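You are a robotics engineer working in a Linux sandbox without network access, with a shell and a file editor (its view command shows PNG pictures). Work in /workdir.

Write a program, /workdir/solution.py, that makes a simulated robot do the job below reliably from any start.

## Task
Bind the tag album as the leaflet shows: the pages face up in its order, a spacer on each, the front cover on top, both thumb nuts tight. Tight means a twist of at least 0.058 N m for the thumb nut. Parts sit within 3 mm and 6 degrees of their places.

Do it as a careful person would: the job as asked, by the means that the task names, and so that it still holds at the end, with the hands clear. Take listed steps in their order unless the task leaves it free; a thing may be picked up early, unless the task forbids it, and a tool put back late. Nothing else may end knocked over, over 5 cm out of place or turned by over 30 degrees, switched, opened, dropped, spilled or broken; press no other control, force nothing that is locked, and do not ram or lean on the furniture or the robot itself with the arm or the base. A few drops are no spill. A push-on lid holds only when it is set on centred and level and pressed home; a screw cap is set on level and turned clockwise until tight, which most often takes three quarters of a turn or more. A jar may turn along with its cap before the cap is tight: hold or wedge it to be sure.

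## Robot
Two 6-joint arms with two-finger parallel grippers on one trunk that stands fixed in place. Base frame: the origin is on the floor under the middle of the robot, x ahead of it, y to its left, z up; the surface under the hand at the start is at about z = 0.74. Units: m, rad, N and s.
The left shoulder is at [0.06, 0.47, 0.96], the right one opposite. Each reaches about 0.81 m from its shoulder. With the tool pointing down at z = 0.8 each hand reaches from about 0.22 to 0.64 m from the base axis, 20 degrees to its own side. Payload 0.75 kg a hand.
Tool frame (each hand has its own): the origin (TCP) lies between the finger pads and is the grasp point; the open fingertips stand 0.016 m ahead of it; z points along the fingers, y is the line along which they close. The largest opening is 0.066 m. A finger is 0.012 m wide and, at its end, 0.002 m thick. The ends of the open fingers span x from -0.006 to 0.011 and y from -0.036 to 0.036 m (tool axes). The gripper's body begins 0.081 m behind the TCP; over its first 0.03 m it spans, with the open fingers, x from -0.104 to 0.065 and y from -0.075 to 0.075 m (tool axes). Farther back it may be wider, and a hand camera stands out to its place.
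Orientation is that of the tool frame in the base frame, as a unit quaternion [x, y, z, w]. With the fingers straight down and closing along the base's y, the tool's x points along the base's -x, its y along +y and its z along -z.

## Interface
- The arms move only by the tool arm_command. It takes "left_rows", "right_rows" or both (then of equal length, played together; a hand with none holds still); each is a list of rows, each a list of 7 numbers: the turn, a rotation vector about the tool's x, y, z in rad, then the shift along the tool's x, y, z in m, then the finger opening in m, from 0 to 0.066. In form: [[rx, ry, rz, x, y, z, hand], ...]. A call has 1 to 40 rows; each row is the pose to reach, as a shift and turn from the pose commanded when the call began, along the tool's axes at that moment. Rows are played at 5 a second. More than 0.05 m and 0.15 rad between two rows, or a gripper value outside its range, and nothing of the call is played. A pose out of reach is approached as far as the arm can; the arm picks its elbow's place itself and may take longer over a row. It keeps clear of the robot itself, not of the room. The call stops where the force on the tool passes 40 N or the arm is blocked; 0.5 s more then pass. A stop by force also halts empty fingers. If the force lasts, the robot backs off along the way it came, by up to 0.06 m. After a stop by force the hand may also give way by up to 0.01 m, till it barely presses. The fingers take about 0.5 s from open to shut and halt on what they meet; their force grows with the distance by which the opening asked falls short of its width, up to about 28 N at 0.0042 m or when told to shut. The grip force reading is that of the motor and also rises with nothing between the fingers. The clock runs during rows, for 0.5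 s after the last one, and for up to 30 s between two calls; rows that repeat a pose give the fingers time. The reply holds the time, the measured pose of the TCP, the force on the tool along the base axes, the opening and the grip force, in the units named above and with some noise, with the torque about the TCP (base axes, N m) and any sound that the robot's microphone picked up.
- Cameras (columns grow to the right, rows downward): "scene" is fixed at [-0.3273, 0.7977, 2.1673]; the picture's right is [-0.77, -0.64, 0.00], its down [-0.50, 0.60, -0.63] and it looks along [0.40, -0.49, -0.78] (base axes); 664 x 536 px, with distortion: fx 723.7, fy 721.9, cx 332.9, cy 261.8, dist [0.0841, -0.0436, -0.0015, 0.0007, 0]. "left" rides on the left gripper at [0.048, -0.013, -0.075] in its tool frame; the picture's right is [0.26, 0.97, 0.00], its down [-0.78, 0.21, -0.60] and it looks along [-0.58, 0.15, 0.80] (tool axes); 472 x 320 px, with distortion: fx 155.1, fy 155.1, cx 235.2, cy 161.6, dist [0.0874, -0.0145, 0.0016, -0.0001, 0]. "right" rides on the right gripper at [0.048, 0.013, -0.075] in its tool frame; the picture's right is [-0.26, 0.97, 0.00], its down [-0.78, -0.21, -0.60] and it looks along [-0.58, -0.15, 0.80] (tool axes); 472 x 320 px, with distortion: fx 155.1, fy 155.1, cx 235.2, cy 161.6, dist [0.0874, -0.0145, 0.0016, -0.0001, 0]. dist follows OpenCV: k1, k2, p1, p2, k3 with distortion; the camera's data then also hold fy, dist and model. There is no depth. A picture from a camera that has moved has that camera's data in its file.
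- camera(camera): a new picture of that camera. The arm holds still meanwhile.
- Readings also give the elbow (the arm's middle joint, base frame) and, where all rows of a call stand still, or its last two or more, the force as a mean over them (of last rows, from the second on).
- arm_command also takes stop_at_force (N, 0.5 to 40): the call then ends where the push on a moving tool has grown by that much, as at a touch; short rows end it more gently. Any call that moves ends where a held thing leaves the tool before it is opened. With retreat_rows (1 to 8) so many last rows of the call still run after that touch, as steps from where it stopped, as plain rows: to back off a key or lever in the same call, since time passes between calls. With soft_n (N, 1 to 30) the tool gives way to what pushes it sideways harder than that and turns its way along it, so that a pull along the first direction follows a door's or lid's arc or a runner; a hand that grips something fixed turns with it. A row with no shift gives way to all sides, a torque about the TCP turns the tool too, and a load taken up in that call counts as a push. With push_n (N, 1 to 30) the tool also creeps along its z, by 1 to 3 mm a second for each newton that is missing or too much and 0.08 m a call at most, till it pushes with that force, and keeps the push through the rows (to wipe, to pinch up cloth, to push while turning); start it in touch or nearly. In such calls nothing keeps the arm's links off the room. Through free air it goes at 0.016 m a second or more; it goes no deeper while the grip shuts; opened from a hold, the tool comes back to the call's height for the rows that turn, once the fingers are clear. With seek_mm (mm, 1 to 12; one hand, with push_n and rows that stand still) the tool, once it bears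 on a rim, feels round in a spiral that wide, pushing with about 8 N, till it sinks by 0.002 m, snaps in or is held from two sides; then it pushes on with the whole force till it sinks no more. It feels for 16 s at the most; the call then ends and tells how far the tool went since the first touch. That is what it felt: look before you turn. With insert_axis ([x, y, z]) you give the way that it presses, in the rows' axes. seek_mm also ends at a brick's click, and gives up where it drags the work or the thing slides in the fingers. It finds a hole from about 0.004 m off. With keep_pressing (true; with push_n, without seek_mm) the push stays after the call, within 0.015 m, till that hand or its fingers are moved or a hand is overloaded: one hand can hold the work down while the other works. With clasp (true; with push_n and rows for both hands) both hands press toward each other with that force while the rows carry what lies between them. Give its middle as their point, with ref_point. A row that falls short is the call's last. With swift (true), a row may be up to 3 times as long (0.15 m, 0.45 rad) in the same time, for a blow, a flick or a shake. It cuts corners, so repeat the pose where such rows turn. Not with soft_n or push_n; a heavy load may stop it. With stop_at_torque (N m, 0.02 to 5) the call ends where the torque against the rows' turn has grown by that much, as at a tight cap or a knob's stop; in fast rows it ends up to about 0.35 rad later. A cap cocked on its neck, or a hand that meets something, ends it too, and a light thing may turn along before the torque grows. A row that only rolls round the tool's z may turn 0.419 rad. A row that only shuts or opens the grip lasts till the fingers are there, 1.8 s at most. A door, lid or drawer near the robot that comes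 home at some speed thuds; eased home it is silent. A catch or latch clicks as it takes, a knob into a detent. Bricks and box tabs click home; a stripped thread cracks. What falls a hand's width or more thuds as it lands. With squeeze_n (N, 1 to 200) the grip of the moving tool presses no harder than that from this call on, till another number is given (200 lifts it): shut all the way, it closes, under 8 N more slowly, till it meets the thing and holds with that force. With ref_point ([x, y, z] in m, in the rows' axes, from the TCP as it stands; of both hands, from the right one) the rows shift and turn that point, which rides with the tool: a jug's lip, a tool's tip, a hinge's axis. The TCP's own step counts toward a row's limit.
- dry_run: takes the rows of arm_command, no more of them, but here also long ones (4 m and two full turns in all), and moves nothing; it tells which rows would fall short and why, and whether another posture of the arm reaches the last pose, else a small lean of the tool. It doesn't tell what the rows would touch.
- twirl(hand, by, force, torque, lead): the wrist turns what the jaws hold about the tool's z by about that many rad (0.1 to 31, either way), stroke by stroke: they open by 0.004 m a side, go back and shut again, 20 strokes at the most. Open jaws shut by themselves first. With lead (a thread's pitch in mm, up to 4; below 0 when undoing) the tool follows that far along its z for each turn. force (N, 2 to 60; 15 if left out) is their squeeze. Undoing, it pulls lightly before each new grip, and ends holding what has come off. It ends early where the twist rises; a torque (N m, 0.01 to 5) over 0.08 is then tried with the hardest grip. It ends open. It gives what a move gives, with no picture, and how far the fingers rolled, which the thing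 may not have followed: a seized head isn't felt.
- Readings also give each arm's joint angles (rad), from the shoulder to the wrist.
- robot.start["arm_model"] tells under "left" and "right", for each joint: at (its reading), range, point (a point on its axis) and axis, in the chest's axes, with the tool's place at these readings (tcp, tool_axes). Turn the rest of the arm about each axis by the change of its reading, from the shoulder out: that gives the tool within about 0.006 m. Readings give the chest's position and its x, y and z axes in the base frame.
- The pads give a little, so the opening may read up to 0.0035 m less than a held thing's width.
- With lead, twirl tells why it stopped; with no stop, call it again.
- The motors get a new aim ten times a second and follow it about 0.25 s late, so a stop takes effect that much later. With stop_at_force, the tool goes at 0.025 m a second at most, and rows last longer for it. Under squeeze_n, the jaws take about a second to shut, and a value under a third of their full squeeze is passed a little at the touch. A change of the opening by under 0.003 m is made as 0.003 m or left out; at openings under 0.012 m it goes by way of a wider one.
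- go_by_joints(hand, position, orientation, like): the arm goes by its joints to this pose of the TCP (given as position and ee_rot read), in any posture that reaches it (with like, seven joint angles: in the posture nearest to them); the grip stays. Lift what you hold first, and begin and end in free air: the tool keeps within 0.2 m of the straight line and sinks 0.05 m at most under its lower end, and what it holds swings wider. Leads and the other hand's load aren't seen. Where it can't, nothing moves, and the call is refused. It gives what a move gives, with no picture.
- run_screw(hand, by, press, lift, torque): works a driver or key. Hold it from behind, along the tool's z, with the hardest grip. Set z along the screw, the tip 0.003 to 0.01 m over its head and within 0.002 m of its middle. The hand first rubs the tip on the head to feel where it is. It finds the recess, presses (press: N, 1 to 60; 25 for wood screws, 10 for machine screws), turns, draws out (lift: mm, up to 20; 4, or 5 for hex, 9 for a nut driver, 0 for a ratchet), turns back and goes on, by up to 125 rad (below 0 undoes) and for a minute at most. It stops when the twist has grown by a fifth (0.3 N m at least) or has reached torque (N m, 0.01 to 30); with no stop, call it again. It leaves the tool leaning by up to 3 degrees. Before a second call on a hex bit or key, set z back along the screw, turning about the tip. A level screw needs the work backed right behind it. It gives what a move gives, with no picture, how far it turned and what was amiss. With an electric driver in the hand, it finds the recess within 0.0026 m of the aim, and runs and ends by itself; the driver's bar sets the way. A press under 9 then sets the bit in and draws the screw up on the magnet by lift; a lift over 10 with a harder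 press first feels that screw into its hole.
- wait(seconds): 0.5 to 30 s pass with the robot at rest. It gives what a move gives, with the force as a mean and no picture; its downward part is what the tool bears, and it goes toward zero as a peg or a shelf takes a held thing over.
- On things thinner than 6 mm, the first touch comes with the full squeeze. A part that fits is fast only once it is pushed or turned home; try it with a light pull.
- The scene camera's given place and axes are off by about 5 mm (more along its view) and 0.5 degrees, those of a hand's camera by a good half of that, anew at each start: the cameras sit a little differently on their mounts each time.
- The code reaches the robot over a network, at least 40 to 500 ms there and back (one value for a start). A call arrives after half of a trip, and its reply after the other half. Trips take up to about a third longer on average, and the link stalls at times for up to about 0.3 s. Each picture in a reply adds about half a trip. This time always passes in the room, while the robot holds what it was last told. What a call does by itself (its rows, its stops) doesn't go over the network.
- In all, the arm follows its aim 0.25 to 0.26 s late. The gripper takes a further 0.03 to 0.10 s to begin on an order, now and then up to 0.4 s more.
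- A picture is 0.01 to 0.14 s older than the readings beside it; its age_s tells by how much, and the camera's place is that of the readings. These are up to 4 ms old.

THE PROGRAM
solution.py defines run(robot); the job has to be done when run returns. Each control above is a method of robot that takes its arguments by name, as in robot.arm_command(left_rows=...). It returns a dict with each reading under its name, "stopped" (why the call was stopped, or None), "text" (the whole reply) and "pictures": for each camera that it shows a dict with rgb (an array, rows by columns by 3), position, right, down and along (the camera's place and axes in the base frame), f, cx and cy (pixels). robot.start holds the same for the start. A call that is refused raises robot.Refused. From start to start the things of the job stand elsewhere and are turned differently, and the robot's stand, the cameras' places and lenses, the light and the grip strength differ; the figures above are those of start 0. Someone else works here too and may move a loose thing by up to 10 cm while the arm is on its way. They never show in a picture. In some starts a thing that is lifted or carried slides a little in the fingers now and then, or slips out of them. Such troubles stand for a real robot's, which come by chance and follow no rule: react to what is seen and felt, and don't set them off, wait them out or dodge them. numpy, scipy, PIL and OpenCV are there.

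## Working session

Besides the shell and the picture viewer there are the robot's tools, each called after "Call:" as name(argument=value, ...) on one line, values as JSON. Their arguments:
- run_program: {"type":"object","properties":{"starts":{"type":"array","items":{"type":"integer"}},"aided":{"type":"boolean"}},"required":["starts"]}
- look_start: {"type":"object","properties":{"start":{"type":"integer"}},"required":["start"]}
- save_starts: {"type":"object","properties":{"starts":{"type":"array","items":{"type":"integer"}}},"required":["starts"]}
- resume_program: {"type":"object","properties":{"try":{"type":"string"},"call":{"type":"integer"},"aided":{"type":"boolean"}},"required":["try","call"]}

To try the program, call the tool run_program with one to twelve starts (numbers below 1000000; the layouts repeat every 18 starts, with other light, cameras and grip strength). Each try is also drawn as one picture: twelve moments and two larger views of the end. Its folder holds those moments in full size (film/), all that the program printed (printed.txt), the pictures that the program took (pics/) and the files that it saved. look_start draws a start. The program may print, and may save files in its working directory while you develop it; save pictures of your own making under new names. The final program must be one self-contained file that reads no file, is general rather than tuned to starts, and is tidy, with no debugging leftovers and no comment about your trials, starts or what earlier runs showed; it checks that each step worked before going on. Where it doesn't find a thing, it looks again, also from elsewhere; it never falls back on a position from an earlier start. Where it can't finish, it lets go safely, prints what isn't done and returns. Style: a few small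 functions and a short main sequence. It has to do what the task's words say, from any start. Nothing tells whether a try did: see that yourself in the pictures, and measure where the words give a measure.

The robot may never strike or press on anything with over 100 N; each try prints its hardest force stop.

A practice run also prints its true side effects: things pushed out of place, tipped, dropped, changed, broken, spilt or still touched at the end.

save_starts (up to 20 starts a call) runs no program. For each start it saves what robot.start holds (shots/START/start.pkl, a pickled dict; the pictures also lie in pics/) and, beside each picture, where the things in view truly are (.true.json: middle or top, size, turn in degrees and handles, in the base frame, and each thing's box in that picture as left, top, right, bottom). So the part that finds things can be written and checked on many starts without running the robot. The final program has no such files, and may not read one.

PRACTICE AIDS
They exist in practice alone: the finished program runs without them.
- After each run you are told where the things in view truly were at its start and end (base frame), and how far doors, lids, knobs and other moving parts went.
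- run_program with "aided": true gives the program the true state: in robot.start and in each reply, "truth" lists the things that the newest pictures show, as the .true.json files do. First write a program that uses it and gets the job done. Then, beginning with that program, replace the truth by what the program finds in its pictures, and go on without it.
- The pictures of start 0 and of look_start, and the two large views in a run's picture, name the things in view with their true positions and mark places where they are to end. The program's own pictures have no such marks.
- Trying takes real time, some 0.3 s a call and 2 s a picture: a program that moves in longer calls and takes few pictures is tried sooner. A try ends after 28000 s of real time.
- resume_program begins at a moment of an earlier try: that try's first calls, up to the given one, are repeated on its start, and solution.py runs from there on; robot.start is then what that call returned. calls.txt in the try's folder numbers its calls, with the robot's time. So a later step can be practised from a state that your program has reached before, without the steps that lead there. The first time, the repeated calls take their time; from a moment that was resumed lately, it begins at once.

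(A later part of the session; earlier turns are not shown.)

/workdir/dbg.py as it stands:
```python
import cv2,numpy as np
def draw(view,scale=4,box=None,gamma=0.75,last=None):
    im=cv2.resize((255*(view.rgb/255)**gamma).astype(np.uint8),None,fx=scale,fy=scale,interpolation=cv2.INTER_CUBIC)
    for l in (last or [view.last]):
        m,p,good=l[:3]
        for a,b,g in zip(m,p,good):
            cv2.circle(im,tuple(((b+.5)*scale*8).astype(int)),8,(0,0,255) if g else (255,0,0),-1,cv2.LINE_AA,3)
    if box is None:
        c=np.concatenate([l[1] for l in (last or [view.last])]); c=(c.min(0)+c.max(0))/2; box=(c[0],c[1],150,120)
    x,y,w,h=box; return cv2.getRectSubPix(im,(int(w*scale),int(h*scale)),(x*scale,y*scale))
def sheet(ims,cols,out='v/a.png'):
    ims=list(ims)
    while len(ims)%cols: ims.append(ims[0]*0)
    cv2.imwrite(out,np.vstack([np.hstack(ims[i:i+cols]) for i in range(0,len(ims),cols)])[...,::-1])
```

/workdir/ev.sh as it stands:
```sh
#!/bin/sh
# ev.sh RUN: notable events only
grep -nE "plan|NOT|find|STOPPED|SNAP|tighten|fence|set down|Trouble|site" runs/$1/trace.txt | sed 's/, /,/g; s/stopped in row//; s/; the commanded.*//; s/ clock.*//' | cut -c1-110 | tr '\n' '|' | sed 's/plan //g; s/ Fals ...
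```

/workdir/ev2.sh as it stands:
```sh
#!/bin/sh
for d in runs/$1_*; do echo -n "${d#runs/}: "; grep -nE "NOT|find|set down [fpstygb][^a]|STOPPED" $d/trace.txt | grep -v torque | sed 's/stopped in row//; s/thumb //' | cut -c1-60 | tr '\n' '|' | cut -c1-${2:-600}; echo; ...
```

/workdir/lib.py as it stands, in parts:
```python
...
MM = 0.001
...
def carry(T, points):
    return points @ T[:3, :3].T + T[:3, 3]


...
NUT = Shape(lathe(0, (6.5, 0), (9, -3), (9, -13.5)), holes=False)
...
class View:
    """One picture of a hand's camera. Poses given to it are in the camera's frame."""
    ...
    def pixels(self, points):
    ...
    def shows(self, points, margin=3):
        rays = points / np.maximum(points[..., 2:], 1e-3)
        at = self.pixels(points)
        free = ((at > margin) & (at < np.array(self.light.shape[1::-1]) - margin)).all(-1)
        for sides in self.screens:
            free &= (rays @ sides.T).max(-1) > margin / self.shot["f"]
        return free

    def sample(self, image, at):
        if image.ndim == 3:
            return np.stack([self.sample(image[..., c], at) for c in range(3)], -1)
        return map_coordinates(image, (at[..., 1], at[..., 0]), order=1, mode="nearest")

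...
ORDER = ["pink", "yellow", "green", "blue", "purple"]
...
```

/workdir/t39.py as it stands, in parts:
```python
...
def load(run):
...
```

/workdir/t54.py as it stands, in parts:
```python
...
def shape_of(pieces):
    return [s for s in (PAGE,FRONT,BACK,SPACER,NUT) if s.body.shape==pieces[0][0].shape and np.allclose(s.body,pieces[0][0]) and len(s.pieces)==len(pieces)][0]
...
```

Call:
run_program(starts=[240,219,220,225,227,229,230,312,330,348], aided=true)

```text
start 240: the program ran to its end; ended at 2009 s after 1155 calls; force stops 0; side effects: none; picture: runs/047_start240/film.png
truly, at the start (base frame, m): back cover middle [0.512, -0.055, 0.767], turned -58.0 degrees; album page middle [0.6, 0.259, 0.76], turned -86.0 degrees; spine spacer middle [0.409, 0.116, 0.758], turned -86.0 degrees; album page middle [0.375, -0.377, 0.76], turned -89.0 degrees; spine spacer middle [0.509, 0.123, 0.758], turned -86.0 degrees; album page middle [0.4, 0.245, 0.76], turned -86.0 degrees; spine spacer middle [0.608, 0.129, 0.758], turned -86.0 degrees; album page middle [0.475, -0.376, 0.76], turned -89.0 degrees; spine spacer middle [0.373, -0.247, 0.758], turned -89.0 degrees; album page middle [0.5, 0.252, 0.76], turned -86.0 degrees; spine spacer middle [0.473, -0.246, 0.758], turned -89.0 degrees; front cover middle [0.575, -0.375, 0.757], turned -89.0 degrees; thumb nut middle [0.548, -0.251, 0.755], turned 91.0 degrees; thumb nut middle [0.607, -0.27, 0.755], turned -147.0 degrees; cover board middle [0.474, -0.341, 0.748], turned -89.0 degrees; page board middle [0.502, 0.217, 0.748], turned -86.0 degrees
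truly, at the end (base frame, m): back cover middle [0.352, -0.015, 0.767], turned 64.0 degrees; album page middle [0.351, -0.014, 0.746], turned 65.0 degrees; spine spacer middle [0.327, -0.067, 0.748], turned -116.0 degrees; album page middle [0.352, -0.016, 0.754], turned 64.0 degrees; spine spacer middle [0.327, -0.067, 0.77], turned -116.0 degrees; album page middle [0.352, -0.016, 0.761], turned 64.0 degrees; spine spacer middle [0.326, -0.067, 0.777], turned 63.0 degrees; album page middle [0.352, -0.016, 0.769], turned 64.0 degrees; spine spacer middle [0.327, -0.067, 0.763], turned 64.0 degrees; album page middle [0.352, -0.016, 0.776], turned 63.0 degrees; spine spacer middle [0.327, -0.067, 0.755], turned 64.0 degrees; front cover middle [0.352, -0.016, 0.781], turned 63.0 degrees; thumb nut middle [0.342, -0.074, 0.79], turned 60.0 degrees; thumb nut middle [0.312, -0.059, 0.79], turned -22.0 degrees; cover board middle [0.474, -0.342, 0.748], turned -89.0 degrees; page board middle [0.502, 0.217, 0.748], turned -86.0 degrees
DONE
cpu 76

start 219: the program ran to its end; ended at 1746 s after 1013 calls; force stops 0; side effects: none; picture: runs/047_start219/film.png
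truly, at the start (base frame, m): back cover middle [0.43, 0.043, 0.767], turned -86.0 degrees; album page middle [0.511, 0.348, 0.76], turned -87.0 degrees; spine spacer middle [0.319, 0.207, 0.758], turned -87.0 degrees; album page middle [0.325, -0.28, 0.76], turned -90.0 degrees; spine spacer middle [0.419, 0.212, 0.758], turned -87.0 degrees; album page middle [0.312, 0.337, 0.76], turned -87.0 degrees; spine spacer middle [0.519, 0.218, 0.758], turned -87.0 degrees; album page middle [0.425, -0.28, 0.76], turned -90.0 degrees; spine spacer middle [0.325, -0.15, 0.758], turned -90.0 degrees; album page middle [0.412, 0.342, 0.76], turned -87.0 degrees; spine spacer middle [0.425, -0.15, 0.758], turned -90.0 degrees; front cover middle [0.525, -0.28, 0.757], turned -90.0 degrees; thumb nut middle [0.5, -0.155, 0.755], turned 90.0 degrees; thumb nut middle [0.551, -0.17, 0.755], turned -83.0 degrees; cover board middle [0.425, -0.245, 0.748], turned -90.0 degrees; page board middle [0.414, 0.307, 0.748], turned -87.0 degrees
truly, at the end (base frame, m): back cover middle [0.317, 0.032, 0.767], turned 70.0 degrees; album page middle [0.317, 0.031, 0.746], turned 70.0 degrees; album page middle [0.316, 0.032, 0.754], turned 70.0 degrees; album page middle [0.317, 0.032, 0.761], turned 70.0 degrees; album page middle [0.317, 0.032, 0.769], turned 69.0 degrees; album page middle [0.317, 0.032, 0.776], turned 69.0 degrees; front cover middle [0.317, 0.032, 0.782], turned 69.0 degrees; thumb nut middle [0.281, -0.015, 0.79], turned 84.0 degrees; thumb nut middle [0.313, -0.027, 0.79], turned -43.0 degrees; page board middle [0.414, 0.307, 0.748], turned -87.0 degrees; cover board middle [0.425, -0.245, 0.748], turned -90.0 degrees; tea towel middle [0.626, 0.567, 0.761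], its own corners [[0.507, 0.638, 0.747], [0.507, 0.482, 0.759], [0.743, 0.496, 0.747], [0.743, 0.637, 0.747]], 32% lying open; linen tray middle [0.625, 0.565, 0.76], turned -90.0 degrees
DONE
cpu 62

start 220: the program ran to its end; ended at 1789 s after 971 calls; force stops 0; side effects: none; picture: runs/047_start220/film.png
truly, at the start (base frame, m): back cover middle [0.362, -0.002, 0.767], turned -89.0 degrees; album page middle [0.49, 0.298, 0.76], turned -90.0 degrees; spine spacer middle [0.29, 0.168, 0.758], turned -90.0 degrees; album page middle [0.298, -0.337, 0.76], turned -86.0 degrees; spine spacer middle [0.39, 0.168, 0.758], turned -90.0 degrees; album page middle [0.29, 0.298, 0.76], turned -90.0 degrees; spine spacer middle [0.49, 0.168, 0.758], turned -90.0 degrees; album page middle [0.398, -0.33, 0.76], turned -86.0 degrees; spine spacer middle [0.289, -0.208, 0.758], turned -86.0 degrees; album page middle [0.39, 0.298, 0.76], turned -90.0 degrees; spine spacer middle [0.388, -0.2, 0.758], turned -86.0 degrees; front cover middle [0.498, -0.322, 0.757], turned -86.0 degrees; thumb nut middle [0.479, -0.187, 0.755], turned -111.0 degrees; thumb nut middle [0.515, -0.196, 0.755], turned 94.0 degrees; page board middle [0.39, 0.263, 0.748], turned -90.0 degrees; cover board middle [0.395, -0.295, 0.748], turned -86.0 degrees
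truly, at the end (base frame, m): back cover middle [0.311, 0.041, 0.767], turned 72.0 degrees; album page middle [0.311, 0.04, 0.746], turned 73.0 degrees; album page middle [0.309, 0.041, 0.754], turned 74.0 degrees; album page middle [0.31, 0.041, 0.761], turned 73.0 degrees; album page middle [0.31, 0.041, 0.769], turned 73.0 degrees; album page middle [0.31, 0.041, 0.776], turned 73.0 degrees; front cover middle [0.311, 0.041, 0.782], turned 72.0 degrees; thumb nut middle [0.31, -0.019, 0.79], turned -121.0 degrees; thumb nut middle [0.278, -0.009, 0.79], turned 121.0 degrees; cover board middle [0.395, -0.295, 0.748], turned -86.0 degrees; page board middle [0.39, 0.263, 0.748], turned -90.0 degrees; tea towel middle [0.576, 0.517, 0.761], its own corners [[0.457, 0.588, 0.747], [0.457, 0.432, 0.759], [0.693, 0.446, 0.747], [0.693, 0.587, 0.747]], 32% lying open; linen tray middle [0.575, 0.515, 0.76], turned -90.0 degrees
DONE
cpu 56

start 225: the program ran to its end; ended at 1385 s after 770 calls; force stops 0; side effects: none; picture: runs/047_start225/film.png
truly, at the start (base frame, m): back cover middle [0.423, -0.061, 0.767], turned -99.0 degrees; album page middle [0.507, 0.239, 0.76], turned -91.0 degrees; spine spacer middle [0.304, 0.113, 0.758], turned -91.0 degrees; album page middle [0.3, -0.385, 0.76], turned -87.0 degrees; spine spacer middle [0.404, 0.111, 0.758], turned -91.0 degrees; album page middle [0.307, 0.243, 0.76], turned -91.0 degrees; spine spacer middle [0.504, 0.109, 0.758], turned -91.0 degrees; album page middle [0.4, -0.38, 0.76], turned -87.0 degrees; spine spacer middle [0.293, -0.256, 0.758], turned -87.0 degrees; album page middle [0.407, 0.241, 0.76], turned -91.0 degrees; spine spacer middle [0.393, -0.25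, 0.758], turned -87.0 degrees; front cover middle [0.499, -0.375, 0.757], turned -87.0 degrees; thumb nut middle [0.468, -0.251, 0.755], turned 93.0 degrees; thumb nut middle [0.52, -0.249, 0.755], turned 93.0 degrees; page board middle [0.406, 0.206, 0.748], turned -91.0 degrees; cover board middle [0.398, -0.345, 0.748], turned -87.0 degrees
truly, at the end (base frame, m): back cover middle [0.287, 0.0, 0.767], turned 100.0 degrees; album page middle [0.287, 0.0, 0.746], turned 100.0 degrees; album page middle [0.287, 0.0, 0.754], turned 100.0 degrees; album page middle [0.288, 0.001, 0.761], turned 99.0 degrees; spine spacer middle [0.297, -0.056, 0.762], turned -81.0 degrees; album page middle [0.289, 0.001, 0.768], turned 99.0 degrees; album page middle [0.29, 0.001, 0.775], turned 98.0 degrees; spine spacer middle [0.296, -0.056, 0.777], turned -81.0 degrees; front cover middle [0.479, -0.32, 0.76], turned -63.0 degrees; thumb nut middle [0.468, -0.251, 0.755], turned 93.0 degrees; thumb nut middle [0.52, -0.248, 0.755], turned 93.0 degrees; cover board middle [0.398, -0.345, 0.748], turned -87.0 degrees; page board middle [0.406, 0.206, 0.748], turned -91.0 degrees; tea towel middle [0.576, 0.467, 0.761], its own corners [[0.457, 0.538, 0.747], [0.457, 0.382, 0.759], [0.693, 0.396, 0.747], [0.693, 0.537, 0.747]], 32% lying open; linen tray middle [0.575, 0.465, 0.76], turned -90.0 degrees; leaflet middle [0.712, -0.142, 0.873], turned -82.0 degrees
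ght)
  File "/workdir/lib.py", line 1089, in put_on
    raise Trouble(f"the {thing.name} does not go on")
lib.Trouble: the front cover does not go on

cpu 79

start 227: the program ran to its end; ended at 1755 s after 928 calls; force stops 0; side effects: none; picture: runs/047_start227/film.png
truly, at the start (base frame, m): back cover middle [0.383, 0.011, 0.767], turned -100.0 degrees; album page middle [0.491, 0.297, 0.76], turned -87.0 degrees; spine spacer middle [0.297, 0.158, 0.758], turned -87.0 degrees; album page middle [0.28, -0.321, 0.76], turned -90.0 degrees; spine spacer middle [0.397, 0.162, 0.758], turned -87.0 degrees; album page middle [0.291, 0.287, 0.76], turned -87.0 degrees; spine spacer middle [0.497, 0.167, 0.758], turned -87.0 degrees; album page middle [0.38, -0.322, 0.76], turned -90.0 degrees; spine spacer middle [0.281, -0.191, 0.758], turned -90.0 degrees; album page middle [0.391, 0.292, 0.76], turned -87.0 degrees; spine spacer middle [0.381, -0.192, 0.758], turned -90.0 degrees; front cover middle [0.48, -0.322, 0.757], turned -90.0 degrees; thumb nut middle [0.456, -0.197, 0.755], turned 90.0 degrees; thumb nut middle [0.511, -0.188, 0.755], turned -141.0 degrees; page board middle [0.392, 0.257, 0.748], turned -87.0 degrees; cover board middle [0.381, -0.287, 0.748], turned -90.0 degrees
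truly, at the end (base frame, m): back cover middle [0.308, 0.027, 0.767], turned 77.0 degrees; album page middle [0.307, 0.027, 0.746], turned 77.0 degrees; album page middle [0.306, 0.027, 0.754], turned 79.0 degrees; album page middle [0.307, 0.027, 0.761], turned 78.0 degrees; album page middle [0.306, 0.028, 0.769], turned 79.0 degrees; album page middle [0.306, 0.027, 0.776], turned 78.0 degrees; front cover middle [0.307, 0.028, 0.781], turned 78.0 degrees; thumb nut middle [0.312, -0.032, 0.79], turned 117.0 degrees; thumb nut middle [0.279, -0.025, 0.79], turned -170.0 degrees; cover board middle [0.381, -0.287, 0.748], turned -90.0 degrees; page board middle [0.392, 0.257, 0.748], turned -87.0 degrees; tea towel middle [0.576, 0.517, 0.761], its own corners [[0.457, 0.588, 0.747], [0.457, 0.432, 0.759], [0.693, 0.446, 0.747], [0.693, 0.587, 0.747]], 32% lying open; linen tray middle [0.575, 0.515, 0.76], turned -90.0 degrees
DONE
cpu 55

start 229: the program ran to its end; ended at 1786 s after 1061 calls; force stops 0; side effects: none; picture: runs/047_start229/film.png
truly, at the start (base frame, m): back cover middle [0.488, -0.025, 0.767], turned 173.0 degrees; album page middle [0.526, 0.291, 0.76], turned -91.0 degrees; spine spacer middle [0.323, 0.166, 0.758], turned -91.0 degrees; album page middle [0.325, -0.33, 0.76], turned -90.0 degrees; spine spacer middle [0.423, 0.163, 0.758], turned -91.0 degrees; album page middle [0.326, 0.296, 0.76], turned -91.0 degrees; spine spacer middle [0.523, 0.161, 0.758], turned -91.0 degrees; album page middle [0.425, -0.33, 0.76], turned -90.0 degrees; spine spacer middle [0.325, -0.2, 0.758], turned -90.0 degrees; album page middle [0.426, 0.293, 0.76], turned -91.0 degrees; spine spacer middle [0.425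, -0.2, 0.758], turned -90.0 degrees; front cover middle [0.525, -0.33, 0.757], turned -90.0 degrees; thumb nut middle [0.516, -0.191, 0.755], turned 89.0 degrees; thumb nut middle [0.552, -0.205, 0.755], turned 90.0 degrees; page board middle [0.425, 0.258, 0.748], turned -91.0 degrees; cover board middle [0.425, -0.295, 0.748], turned -90.0 degrees
truly, at the end (base frame, m): back cover middle [0.31, 0.037, 0.767], turned 75.0 degrees; album page middle [0.311, 0.036, 0.746], turned 74.0 degrees; album page middle [0.31, 0.037, 0.754], turned 75.0 degrees; album page middle [0.31, 0.036, 0.761], turned 75.0 degrees; album page middle [0.31, 0.036, 0.769], turned 75.0 degrees; album page middle [0.31, 0.037, 0.776], turned 74.0 degrees; front cover middle [0.31, 0.037, 0.782], turned 74.0 degrees; thumb nut middle [0.279, -0.013, 0.79], turned 145.0 degrees; thumb nut middle [0.312, -0.022, 0.79], turned 100.0 degrees; cover board middle [0.425, -0.295, 0.748], turned -90.0 degrees; page board middle [0.425, 0.258, 0.748], turned -91.0 degrees; tea towel middle [0.625, 0.517, 0.761], its own corners [[0.507, 0.588, 0.747], [0.507, 0.432, 0.759], [0.743, 0.446, 0.747], [0.742, 0.587, 0.747]], 32% lying open; linen tray middle [0.625, 0.515, 0.76], turned -90.0 degrees
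DONE
cpu 70

start 230: the program ran to its end; ended at 1751 s after 1008 calls; force stops 0; side effects: none; picture: runs/047_start230/film.png
truly, at the start (base frame, m): back cover middle [0.486, 0.064, 0.767], turned -108.0 degrees; album page middle [0.528, 0.343, 0.76], turned -87.0 degrees; spine spacer middle [0.336, 0.202, 0.758], turned -87.0 degrees; album page middle [0.345, -0.283, 0.76], turned -84.0 degrees; spine spacer middle [0.436, 0.208, 0.758], turned -87.0 degrees; album page middle [0.329, 0.332, 0.76], turned -87.0 degrees; spine spacer middle [0.536, 0.214, 0.758], turned -87.0 degrees; album page middle [0.445, -0.273, 0.76], turned -84.0 degrees; spine spacer middle [0.332, -0.154, 0.758], turned -84.0 degrees; album page middle [0.429, 0.338, 0.76], turned -87.0 degrees; spine spacer middle [0.431, -0.143, 0.758], turned -84.0 degrees; front cover middle [0.544, -0.262, 0.757], turned -84.0 degrees; thumb nut middle [0.527, -0.15, 0.755], turned -73.0 degrees; thumb nut middle [0.558, -0.135, 0.755], turned 96.0 degrees; cover board middle [0.441, -0.238, 0.748], turned -84.0 degrees; page board middle [0.431, 0.303, 0.748], turned -87.0 degrees
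truly, at the end (base frame, m): back cover middle [0.322, 0.04, 0.767], turned 66.0 degrees; album page middle [0.322, 0.04, 0.746], turned 67.0 degrees; album page middle [0.32, 0.041, 0.754], turned 68.0 degrees; album page middle [0.321, 0.041, 0.761], turned 68.0 degrees; album page middle [0.32, 0.041, 0.769], turned 68.0 degrees; album page middle [0.322, 0.041, 0.776], turned 66.0 degrees; front cover middle [0.321, 0.041, 0.781], turned 67.0 degrees; thumb nut middle [0.283, -0.005, 0.79], turned 87.0 degrees; thumb nut middle [0.315, -0.019, 0.79], turned 88.0 degrees; page board middle [0.431, 0.303, 0.748], turned -87.0 degrees; cover board middle [0.441, -0.238, 0.748], turned -84.0 degrees; tea towel middle [0.626, 0.567, 0.761], its own corners [[0.507, 0.638, 0.747], [0.507, 0.482, 0.759], [0.743, 0.496, 0.747], [0.743, 0.637, 0.747]], 32% lying open; linen tray middle [0.625, 0.565, 0.76], turned -90.0 degrees
DONE
cpu 59

start 312: the program ran to its end; ended at 2046 s after 1115 calls; force stops 0; side effects: none; picture: runs/047_start312/film.png
truly, at the start (base frame, m): back cover middle [0.512, -0.055, 0.767], turned -58.0 degrees; album page middle [0.6, 0.259, 0.76], turned -86.0 degrees; spine spacer middle [0.409, 0.116, 0.758], turned -86.0 degrees; album page middle [0.375, -0.377, 0.76], turned -89.0 degrees; spine spacer middle [0.509, 0.123, 0.758], turned -86.0 degrees; album page middle [0.4, 0.245, 0.76], turned -86.0 degrees; spine spacer middle [0.608, 0.129, 0.758], turned -86.0 degrees; album page middle [0.475, -0.376, 0.76], turned -89.0 degrees; spine spacer middle [0.373, -0.247, 0.758], turned -89.0 degrees; album page middle [0.5, 0.252, 0.76], turned -86.0 degrees; spine spacer middle [0.473, -0.246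, 0.758], turned -89.0 degrees; front cover middle [0.575, -0.375, 0.757], turned -89.0 degrees; thumb nut middle [0.548, -0.251, 0.755], turned 91.0 degrees; thumb nut middle [0.607, -0.27, 0.755], turned -147.0 degrees; page board middle [0.502, 0.217, 0.748], turned -86.0 degrees; cover board middle [0.474, -0.341, 0.748], turned -89.0 degrees
truly, at the end (base frame, m): back cover middle [0.381, 0.003, 0.767], turned 65.0 degrees; album page middle [0.381, 0.002, 0.746], turned 66.0 degrees; spine spacer middle [0.357, -0.049, 0.755], turned -114.0 degrees; album page middle [0.379, 0.003, 0.754], turned 66.0 degrees; spine spacer middle [0.357, -0.049, 0.763], turned -115.0 degrees; album page middle [0.38, 0.003, 0.761], turned 66.0 degrees; album page middle [0.379, 0.002, 0.769], turned 65.0 degrees; spine spacer middle [0.357, -0.049, 0.77], turned 65.0 degrees; album page middle [0.381, 0.002, 0.776], turned 65.0 degrees; spine spacer middle [0.357, -0.049, 0.748], turned 66.0 degrees; front cover middle [0.379, 0.003, 0.781], turned 66.0 degrees; thumb nut middle [0.372, -0.056, 0.79], turned 31.0 degrees; thumb nut middle [0.341, -0.042, 0.79], turned -9.0 degrees; cover board middle [0.474, -0.341, 0.748], turned -89.0 degrees; page board middle [0.503, 0.216, 0.748], turned -86.0 degrees; tea towel middle [0.676, 0.467, 0.761], its own corners [[0.557, 0.538, 0.747], [0.557, 0.382, 0.759], [0.793, 0.396, 0.747], [0.793, 0.537, 0.747]], 32% lying open
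DONE
cpu 69

start 330: the program ran to its end; ended at 1937 s after 1139 calls; force stops 0; side effects: none; picture: runs/047_start330/film.png
truly, at the start (base frame, m): back cover middle [0.512, -0.055, 0.767], turned -58.0 degrees; album page middle [0.6, 0.259, 0.76], turned -86.0 degrees; spine spacer middle [0.409, 0.116, 0.758], turned -86.0 degrees; album page middle [0.375, -0.377, 0.76], turned -89.0 degrees; spine spacer middle [0.509, 0.123, 0.758], turned -86.0 degrees; album page middle [0.4, 0.245, 0.76], turned -86.0 degrees; spine spacer middle [0.608, 0.129, 0.758], turned -86.0 degrees; album page middle [0.475, -0.376, 0.76], turned -89.0 degrees; spine spacer middle [0.373, -0.247, 0.758], turned -89.0 degrees; album page middle [0.5, 0.252, 0.76], turned -86.0 degrees; spine spacer middle [0.473, -0.246, 0.758], turned -89.0 degrees; front cover middle [0.575, -0.375, 0.757], turned -89.0 degrees; thumb nut middle [0.548, -0.251, 0.755], turned 91.0 degrees; thumb nut middle [0.607, -0.27, 0.755], turned -147.0 degrees; page board middle [0.502, 0.217, 0.748], turned -86.0 degrees; cover board middle [0.474, -0.341, 0.748], turned -89.0 degrees
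truly, at the end (base frame, m): back cover middle [0.371, 0.026, 0.767], turned 64.0 degrees; album page middle [0.371, 0.026, 0.746], turned 64.0 degrees; spine spacer middle [0.346, -0.026, 0.748], turned -116.0 degrees; album page middle [0.37, 0.027, 0.754], turned 65.0 degrees; album page middle [0.369, 0.026, 0.769], turned 65.0 degrees; album page middle [0.37, 0.026, 0.776], turned 65.0 degrees; front cover middle [0.37, 0.026, 0.781], turned 64.0 degrees; thumb nut middle [0.361, -0.032, 0.79], turned 40.0 degrees; thumb nut middle [0.331, -0.017, 0.79], turned -8.0 degrees; cover board middle [0.474, -0.341, 0.748], turned -89.0 degrees; page board middle [0.509, 0.246, 0.748], turned -93.0 degrees; tea towel middle [0.676, 0.467, 0.761], its own corners [[0.557, 0.538, 0.747], [0.557, 0.382, 0.759], [0.793, 0.396, 0.747], [0.793, 0.537, 0.747]], 32% lying open; linen tray middle [0.675, 0.465, 0.76], turned -90.0 degrees
DONE
cpu 78

start 348: the program ran to its end; ended at 2115 s after 1152 calls; force stops 0; side effects: none; picture: runs/047_start348/film.png
truly, at the start (base frame, m): back cover middle [0.512, -0.055, 0.767], turned -58.0 degrees; album page middle [0.599, 0.259, 0.76], turned -86.0 degrees; spine spacer middle [0.409, 0.116, 0.758], turned -86.0 degrees; album page middle [0.375, -0.377, 0.76], turned -89.0 degrees; spine spacer middle [0.509, 0.123, 0.758], turned -86.0 degrees; album page middle [0.4, 0.246, 0.76], turned -86.0 degrees; spine spacer middle [0.608, 0.13, 0.758], turned -86.0 degrees; album page middle [0.475, -0.376, 0.76], turned -89.0 degrees; spine spacer middle [0.373, -0.247, 0.758], turned -89.0 degrees; album page middle [0.5, 0.252, 0.76], turned -86.0 degrees; spine spacer middle [0.473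, -0.246, 0.758], turned -89.0 degrees; front cover middle [0.575, -0.375, 0.757], turned -89.0 degrees; thumb nut middle [0.548, -0.25, 0.755], turned 91.0 degrees; thumb nut middle [0.607, -0.27, 0.755], turned -147.0 degrees; cover board middle [0.474, -0.341, 0.748], turned -89.0 degrees; page board middle [0.502, 0.218, 0.748], turned -86.0 degrees
truly, at the end (base frame, m): back cover middle [0.381, 0.004, 0.767], turned 70.0 degrees; album page middle [0.381, 0.003, 0.746], turned 70.0 degrees; spine spacer middle [0.361, -0.051, 0.755], turned -109.0 degrees; album page middle [0.38, 0.003, 0.754], turned 71.0 degrees; spine spacer middle [0.36, -0.05, 0.777], turned -110.0 degrees; album page middle [0.38, 0.003, 0.761], turned 71.0 degrees; spine spacer middle [0.361, -0.05, 0.763], turned 71.0 degrees; album page middle [0.381, 0.003, 0.769], turned 70.0 degrees; spine spacer middle [0.361, -0.05, 0.77], turned 70.0 degrees; album page middle [0.38, 0.003, 0.776], turned 70.0 degrees; spine spacer middle [0.362, -0.051, 0.748], turned 70.0 degrees; front cover middle [0.38, 0.003, 0.781], turned 70.0 degrees; thumb nut middle [0.377, -0.056, 0.79], turned 44.0 degrees; thumb nut middle [0.345, -0.044, 0.79], turned 3.0 degrees; cover board middle [0.474, -0.341, 0.748], turned -89.0 degrees; page board middle [0.502, 0.217, 0.748], turned -86.0 degrees
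DONE
cpu 72
```

```bash
cd /workdir; ./ev2.sh 047 2>&1 | tail -30; ./ev.sh 047_start225 | tail -c 2500; cat tv.sh fv.py
```

```text
047_start219: 531:NOT THREADED spacer|542:set down spacer True|543:find purple page True 0.84|
047_start220: 
047_start225: 18:find back cover True 1.01|584:NOT THREADED front cover|593:set down front cover True|594:find purple page True 0.68|611:STOPPED 611  10 (right hand): the held thing left the to|613:NOT THREADED front cover|614:set down front cover False|615:find purple page True 0.68|616:find front cover False 0.15|617:find front cover False 0.22|618:find front cover False 0.16|619:find front cover False 0.04|620:find front cover False 0.09|621:find front cover False 0.06|622:find front cover False 0.06|623:find front cover False 0.15|624:find front cover True 1.19|656:NOT THREADED front cover|664:set down 
047_start227: 
047_start229: 
047_start230: 626:set down nut True|
047_start240: 541:set down spacer True|631:find nut True 0.93|747:set down nut True|843:find front cover False 0.09|844:find front cover True 0.71|
047_start312: 490:set down spacer True|786:set down nut True|
047_start330: 516:find purple page True 0.93|593:set down spacer True|855:set down nut True|
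047_start348: 351:set down spacer True|832:set down nut True|
1:SNAP survey log 32|2:site [0.29,-0.06,0.74,0.0,0.0,1.7]|3:back cover right 0.01 [0.0,0.0,0.0]|18:find back cover True 1.01|19:back cover right 0.01 [0.0,0.0,0.0]|48:set down back cover True|51:SNAP laid log 78|53:pink page left 0.06 [0.0,0.0,0.0]|97:SNAP 0 log 123|99:spacer left 0.06 [0.0,0.3,0.0]|142:SNAP 1 log 165|144:yellow page right 0.06 [0.0,0.0,0.0]|189:SNAP 2 log 211|191:spacer right 0.06 [0.0,0.3,0.0]|237:SNAP 3 log 256|239:green page left 0.06 [0.0,0.0,0.0]|287:SNAP 4 log 305|289:spacer left 0.06 [0.0,0.3,0.0]|334:SNAP 5 log 349|336:blue page right 0.06 [0.0,0.0,0.0]|379:SNAP 6 log 392|381:spacer left 0.06 [0.0,0.3,0.0]|425:SNAP 7 log 435|427:purple page left 0.06 [0.0,0.0,0.0]|500:SNAP 8 log 501|502:spacer right 0.06 [0.0,0.3,0.0]|548:SNAP 9 log 545|550:front cover right 0.06 [0.0,0.0,0.0]|584:NOT THREADED front cover|593:set down front cover True|594:find purple page True 0.68|595:front cover right 0.06 [0.0,0.0,0.0]|611:STOPPED 611  10 (right hand): the held thing left the tool|613:NOT THREADED front cover|614:set down front cover|615:find purple page True 0.68|616:find front cover False 0.15|617:find front cover False 0.22|618:find front cover False 0.16|619:find front cover False 0.04|620:find front cover False 0.09|621:find front cover False 0.06|622:find front cover False 0.06|623:find front cover False 0.15|624:find front cover True 1.19|625:front cover right 0.06 [0.0,0.0,0.0]|656:NOT THREADED front cover|664:set down front cover True|665:find purple page True 0.68|666:front cover right 0.06 [0.0,0.0,0.0]|697:NOT THREADED front cover|705:set down front cover True|706:find purple page True 0.68|707:front cover right 0.06 [0.0,0.0,0.0]|738:NOT THREADED front cover|745:set down front cover True|746:find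 purple page True 0.68|754:    raise Trouble(f"the {thing.name} does not go on")|755:lib.Trouble: the front cover does not go on|
#!/bin/sh
# tv.sh RUN FROM TO [all]: compact trace
python3 - "$@" <<'P'
import sys,re
run,lo,hi=sys.argv[1],int(sys.argv[2]),int(sys.argv[3]); al=len(sys.argv)>4
L=open(f'/workdir/runs/{run}/trace.txt').read().split('\n')
if lo<0: lo+=len(L)
g=''
for i,l in enumerate(L,1):
    if not lo<=i<=hi: continue
    l=re.sub(r'(\d\.\d)\d+(?=[,\]])',r'\1',l.replace(', ',',')) if 'TRUTH' not in l and 'site' not in l and 'plan' not in l else l.replace(', ',',')
    if 'glide' in l: g+=' '+l[10:].rsplit(',',1)[0]; continue
    if g: print('   g',g); g=''
    if l.startswith('  see') and not al: continue
    print(i,l[:190])
P
"""fv.py run first last [tagfilter]: draws logged fits"""
import sys,pickle,cv2,numpy as np
from dbg import sheet
F=pickle.load(open(f'runs/{sys.argv[1]}/fits.pkl','rb'))
lo,hi=int(sys.argv[2]),int(sys.argv[3]); tags=sys.argv[4].split(',') if len(sys.argv)>4 and sys.argv[4] else None
w=int(sys.argv[5]) if len(sys.argv)>5 else 150; sc=480/w; ims=[]
for tag,rgb,last,n in F:
    if not lo<=n<=hi or tags and not any(t in tag for t in tags): continue
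    im=cv2.resize((255*(np.asarray(rgb)/255)**0.75).astype(np.uint8),None,fx=sc,fy=sc,interpolation=cv2.INTER_CUBIC); c=(236,120)
    if last is not None:
        for b,g in zip(last[1],last[2]): cv2.circle(im,tuple(((b+.5)*sc*8).astype(int)),8,(0,0,255) if g else (255,0,0),-1,cv2.LINE_AA,3)
        c=(last[1].min(0)+last[1].max(0))/2
    im=cv2.getRectSubPix(im,(480,400),(c[0]*sc,c[1]*sc)); cv2.putText(im,f'{n} {tag}',(4,18),0,0.6,(0,255,0),2); ims.append(im)
print(len(ims)); ims=ims[:int(sys.argv[6]) if len(sys.argv)>6 else 8]; sheet(ims,4 if len(ims)>6 else min(3,len(ims)))
```

```bash
cd /workdir; ./tv.sh 047_start225 548 615 all
```

```text
548 SNAP 9 log 545 clock None
549    TRUTH [(' cover',[0.287,0.0,0.767],100.0,0),('m page',[0.287,0.0,0.746],100.0,0),('spacer',[0.296,-0.055,0.748],-80.0,0),('m page',[0.287,0.0,0.754],100.0,0),('spacer',[0.298,-0.056,0.77]
550 plan front cover right 0.06 [0.0,0.0,0.0] False
551   see front cover [1.0,1.1] 0.92 [-1.2,0.2,1.3,-0.2,8.3,-0.9]
552   see front cover [1.0,1.1] 0.93 [-0.3,0.2,-0.0,1.3,0.9,0.5]
553   see front cover [1.0,1.0] 0.95 [-0.0,0.0,0.0,1.2,0.2,-1.2]
   g  0.4,-0.6,12.6 0.2,-0.2,10.0 0.3,0.0,7.6 -0.9,-0.5,5.3 -2.1,-0.9,1.1 -1.6,-1.0,4.4 0.6,0.3,3.2 0.5,0.2,0.8 -1.5,-0.3,-2.2
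563   see front cover [1.0,1.0] 0.96 [-0.0,-0.2,-0.0,0.9,-1.1,-0.0]
564 take front cover right [-0.2,-1.3,2.1,-0.5,-2.2,3.0]
565 width 57.3
566 in hand front cover 0.98 [0.5,-1.2,0.2,-4.5,-0.8,11.4]
567 in hand front cover 0.96 [0.6,-1.2,0.1,-3.4,-0.9,10.8]
568   see top [0.9,0.2] None None
569 album moved False [0.0,0.0,0.0,-0.0,-0.0,-0.0]
570 in hand front cover 0.94 [0.6,-1.2,0.2,-1.0,0.2,10.9]
571   see top [0.9,0.2] 0.91 [0.4,-0.1,1.2,1.3,2.0,-5.9]
572   see posts [0.9,0.2] 0.61 [-0.1,-0.2,-0.1,-1.1,-0.0,-2.5]
573 album moved True [0.1,-0.2,0.0,-0.1,0.0,-4.7]
574 in hand front cover 0.93 [0.9,-1.2,-0.1,-8.7,-1.3,11.4]
575   see top [1.0,0.2] None None
576 album moved False [0.0,0.0,0.0,0.0,-0.0,-0.0]
577 in hand front cover 0.94 [0.6,-1.2,0.2,0.5,0.7,10.6]
578   see top [0.9,0.2] 0.9 [0.4,0.2,0.6,0.1,6.2,-0.4]
579   see posts [0.9,0.2] 0.54 [-0.2,-0.3,-0.1,-1.3,-0.7,-6.3]
580 album moved True [0.1,-0.1,0.0,-0.1,-0.0,-6.2]
581 in hand front cover 0.94 [0.7,-1.2,0.0,-6.2,-0.9,10.8]
582   see top [0.9,0.2] None None
583 album moved False [0.0,-0.0,0.0,0.0,0.0,-0.0]
584 NOT THREADED front cover
585 in hand front cover 0.98 [0.5,-1.2,0.2,-1.8,1.0,10.3]
   g  -0.5,0.4,9.4 -1.7,-0.3,6.1 -2.7,-1.0,3.0 -0.3,-0.9,0.6 -0.1,-0.8,0.5 0.2,-0.7,0.4 0.9,-0.4,0.4
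593 set down front cover True
594 find purple page True 0.68
595 plan front cover right 0.06 [0.0,0.0,0.0] False
596   see front cover [1.0,1.1] 0.93 [-0.0,1.0,1.1,-0.5,6.9,-0.7]
597   see front cover [1.0,1.1] 0.93 [-0.0,-0.0,-0.0,1.0,1.0,-0.0]
598   see front cover [1.0,1.1] 0.96 [-0.0,-0.0,0.1,1.1,-1.4,0.4]
   g  0.7,1.1,13.6 1.7,0.6,11.9 -0.1,-0.0,9.6 1.4,0.3,8.3 2.9,0.4,6.2 -0.8,-1.1,3.7 -0.6,0.1,1.2 -1.2,-0.1,-1.7
607   see front cover [1.0,1.0] 0.96 [-0.0,0.1,-0.1,1.7,-0.5,-0.2]
608 take front cover right [-0.1,-1.3,1.4,23.1,-1.1,3.0]
609 width 57.3
610 in hand front cover 0.98 [0.0,-0.5,0.1,-1.0,-0.7,3.3]
611 STOPPED 611 stopped in row 10 (right hand): the held thing left the tool; the commanded pose is now the measured one
612 in hand front cover 0.51 [2.3,-3.1,-7.3,11.4,23.7,27.0]
613 NOT THREADED front cover
614 set down front cover False
615 find purple page True 0.68
```

```bash
cd /workdir; cat > t60.py <<'EOF'
import pickle,sys,numpy as np,cv2
from lib import *
from dbg import sheet
F=pickle.load(open(f'runs/{sys.argv[1]}/fits.pkl','rb')); ims=[]
for tag,rgb,last,n in F:
    if str(n) in sys.argv[2].split(','):
        v=View(dict(rgb=rgb)); im=(255*(np.asarray(rgb)/255)**0.75).astype(np.uint8)
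        m=(255*np.stack([v.maps['brown'],v.maps['purple'],v.maps['black']],-1)).astype(np.uint8)
        print(n,tag); ims+=[im,m]
sheet(ims,2)
EOF
python3 t60.py 047_start225 567,568,570,571 2>&1 | tail
```

```text
567 held
568 top
570 held
571 top
```

View /workdir/v/a.png

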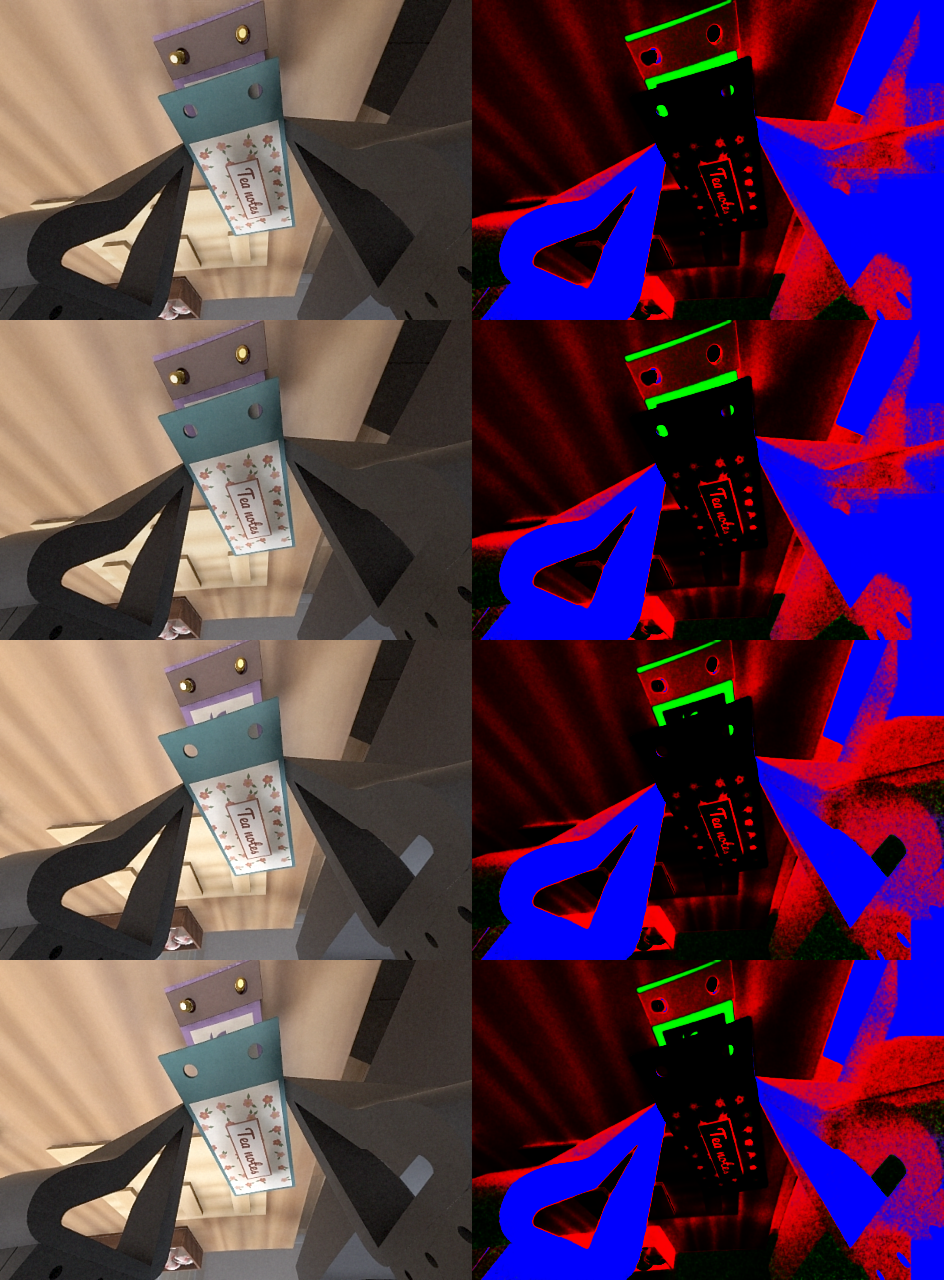

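```bash
cd /workdir; cat > t61.py <<'EOF'
"""face colour of spacers over all logged fits"""
import pickle,glob,numpy as np
from lib import *
from t54 import shape_of
rng=np.random.default_rng(0); D=[]
for f in sorted(glob.glob('runs/04[67]_*/fits.pkl')):
    F=[x for x in pickle.load(open(f,'rb')) if x[2] is not None and x[0]!='posts' and x[2][2].mean()>0.75]
    for i in rng.permutation(len(F))[:110]:
        tag,rgb,last,n=F[i]; s=shape_of(last[6])
        if s is NUT: continue
        v=View(dict(last[9],rgb=rgb)); v.screens=list(last[8]); T=last[5]
        pts=np.array([(x,y,0) for x in (-6,-3,0,3,6) for y in (-26,-9,-4,0,4,9,26)])*MM
        P=carry(T,pts); ok=v.shows(P)
        if ok.sum()<10: continue
        light=np.log(cv2.GaussianBlur(np.asarray(rgb,np.float32),(0,0),0.6)+8); bright=light.mean(-1); lit=(bright>4.0).astype(np.float32)
        around=cv2.blur(bright*lit+0.005,(91,91))/cv2.blur(lit+0.001,(91,91))
        look=np.stack([light[...,0]-light[...,1],light[...,2]-light[...,1],bright-around],-1)
        at=v.pixels(P[ok])
        D.append((f[5:17],tag,n,last[7],np.median(v.sample(look,at),0),{c:v.sample(m,at).mean() for c,m in v.maps.items()}))
pickle.dump(D,open('face.pkl','wb'))
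for c in ORDER+['teal','brown']:
    d=[x for x in D if x[3]==c]; L=np.array([x[4] for x in d]); own=np.array([x[5][c] for x in d])
    print(c,len(d),'own',np.percentile(own,[0,1,5,25,50]).round(2),'look',[np.percentile(L[:,k],[1,50,99]).round(2).tolist() for k in range(3)])
d=sorted([x for x in D if x[3]=='brown'],key=lambda x:x[5]['brown'])[:12]
for x in d: print(x[:3],x[4].round(2),{k:round(float(v),2) for k,v in x[5].items() if v>0.08})
EOF
python3 t61.py 2>&1 | tail -22
```

```text
pink 173 own [0.79 0.81 0.85 0.92 0.95] look [[0.34, 0.42, 0.5], [-0.04, 0.06, 0.15], [-0.11, 0.09, 0.29]]
yellow 170 own [0.91 0.92 0.96 0.99 0.99] look [[0.07, 0.17, 0.31], [-0.79, -0.7, -0.58], [-0.06, 0.07, 0.27]]
green 158 own [0.62 0.67 0.74 0.89 0.93] look [[-0.25, -0.16, -0.09], [-0.34, -0.25, -0.17], [-0.14, 0.01, 0.19]]
blue 182 own [0.75 0.76 0.87 0.95 0.97] look [[-0.22, -0.16, -0.03], [0.1, 0.16, 0.23], [-0.04, 0.05, 0.31]]
purple 163 own [0.66 0.71 0.85 0.94 0.97] look [[0.14, 0.23, 0.3], [0.2, 0.29, 0.39], [-0.21, 0.02, 0.26]]
teal 504 own [0.21 0.39 0.51 0.7  0.88] look [[-0.41, -0.34, -0.15], [-0.14, -0.01, 0.08], [-0.8, -0.21, -0.06]]
brown 816 own [0.4  0.42 0.6  0.78 0.84] look [[0.19, 0.28, 0.39], [-0.25, -0.17, -0.06], [-0.67, -0.39, -0.08]]
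('047_start225', 'top', 578) [ 0.23 -0.06 -0.18] {'pink': 0.44, 'brown': 0.4}
('047_start225', 'top', 732) [ 0.22 -0.06 -0.19] {'pink': 0.42, 'brown': 0.4}
('046_start226', 'top', 532) [ 0.24 -0.18 -0.09] {'brown': 0.41, 'board': 0.34, 'table': 0.16}
('047_start240', 'spacer', 544) [ 0.29 -0.2  -0.02] {'brown': 0.41, 'board': 0.26, 'table': 0.24}
('047_start227', 'top', 504) [ 0.23 -0.12 -0.08] {'pink': 0.21, 'brown': 0.41, 'board': 0.24}
('046_start223', 'top', 506) [ 0.23 -0.15 -0.08] {'pink': 0.11, 'brown': 0.41, 'board': 0.31, 'table': 0.1}
('047_start225', 'top', 643) [ 0.23 -0.06 -0.2 ] {'pink': 0.43, 'brown': 0.42}
('046_start226', 'top', 528) [ 0.25 -0.19 -0.08] {'brown': 0.42, 'board': 0.31, 'table': 0.2}
('047_start225', 'top', 353) [ 0.25 -0.08 -0.15] {'pink': 0.38, 'brown': 0.42, 'board': 0.09}
('047_start220', 'top', 561) [ 0.25 -0.2  -0.08] {'brown': 0.43, 'board': 0.29, 'table': 0.2}
('047_start225', 'top', 691) [ 0.22 -0.07 -0.2 ] {'pink': 0.38, 'brown': 0.44, 'board': 0.08}
('046_start231', 'top', 561) [ 0.21 -0.1  -0.14] {'pink': 0.2, 'brown': 0.44, 'white': 0.11, 'board': 0.21}
```

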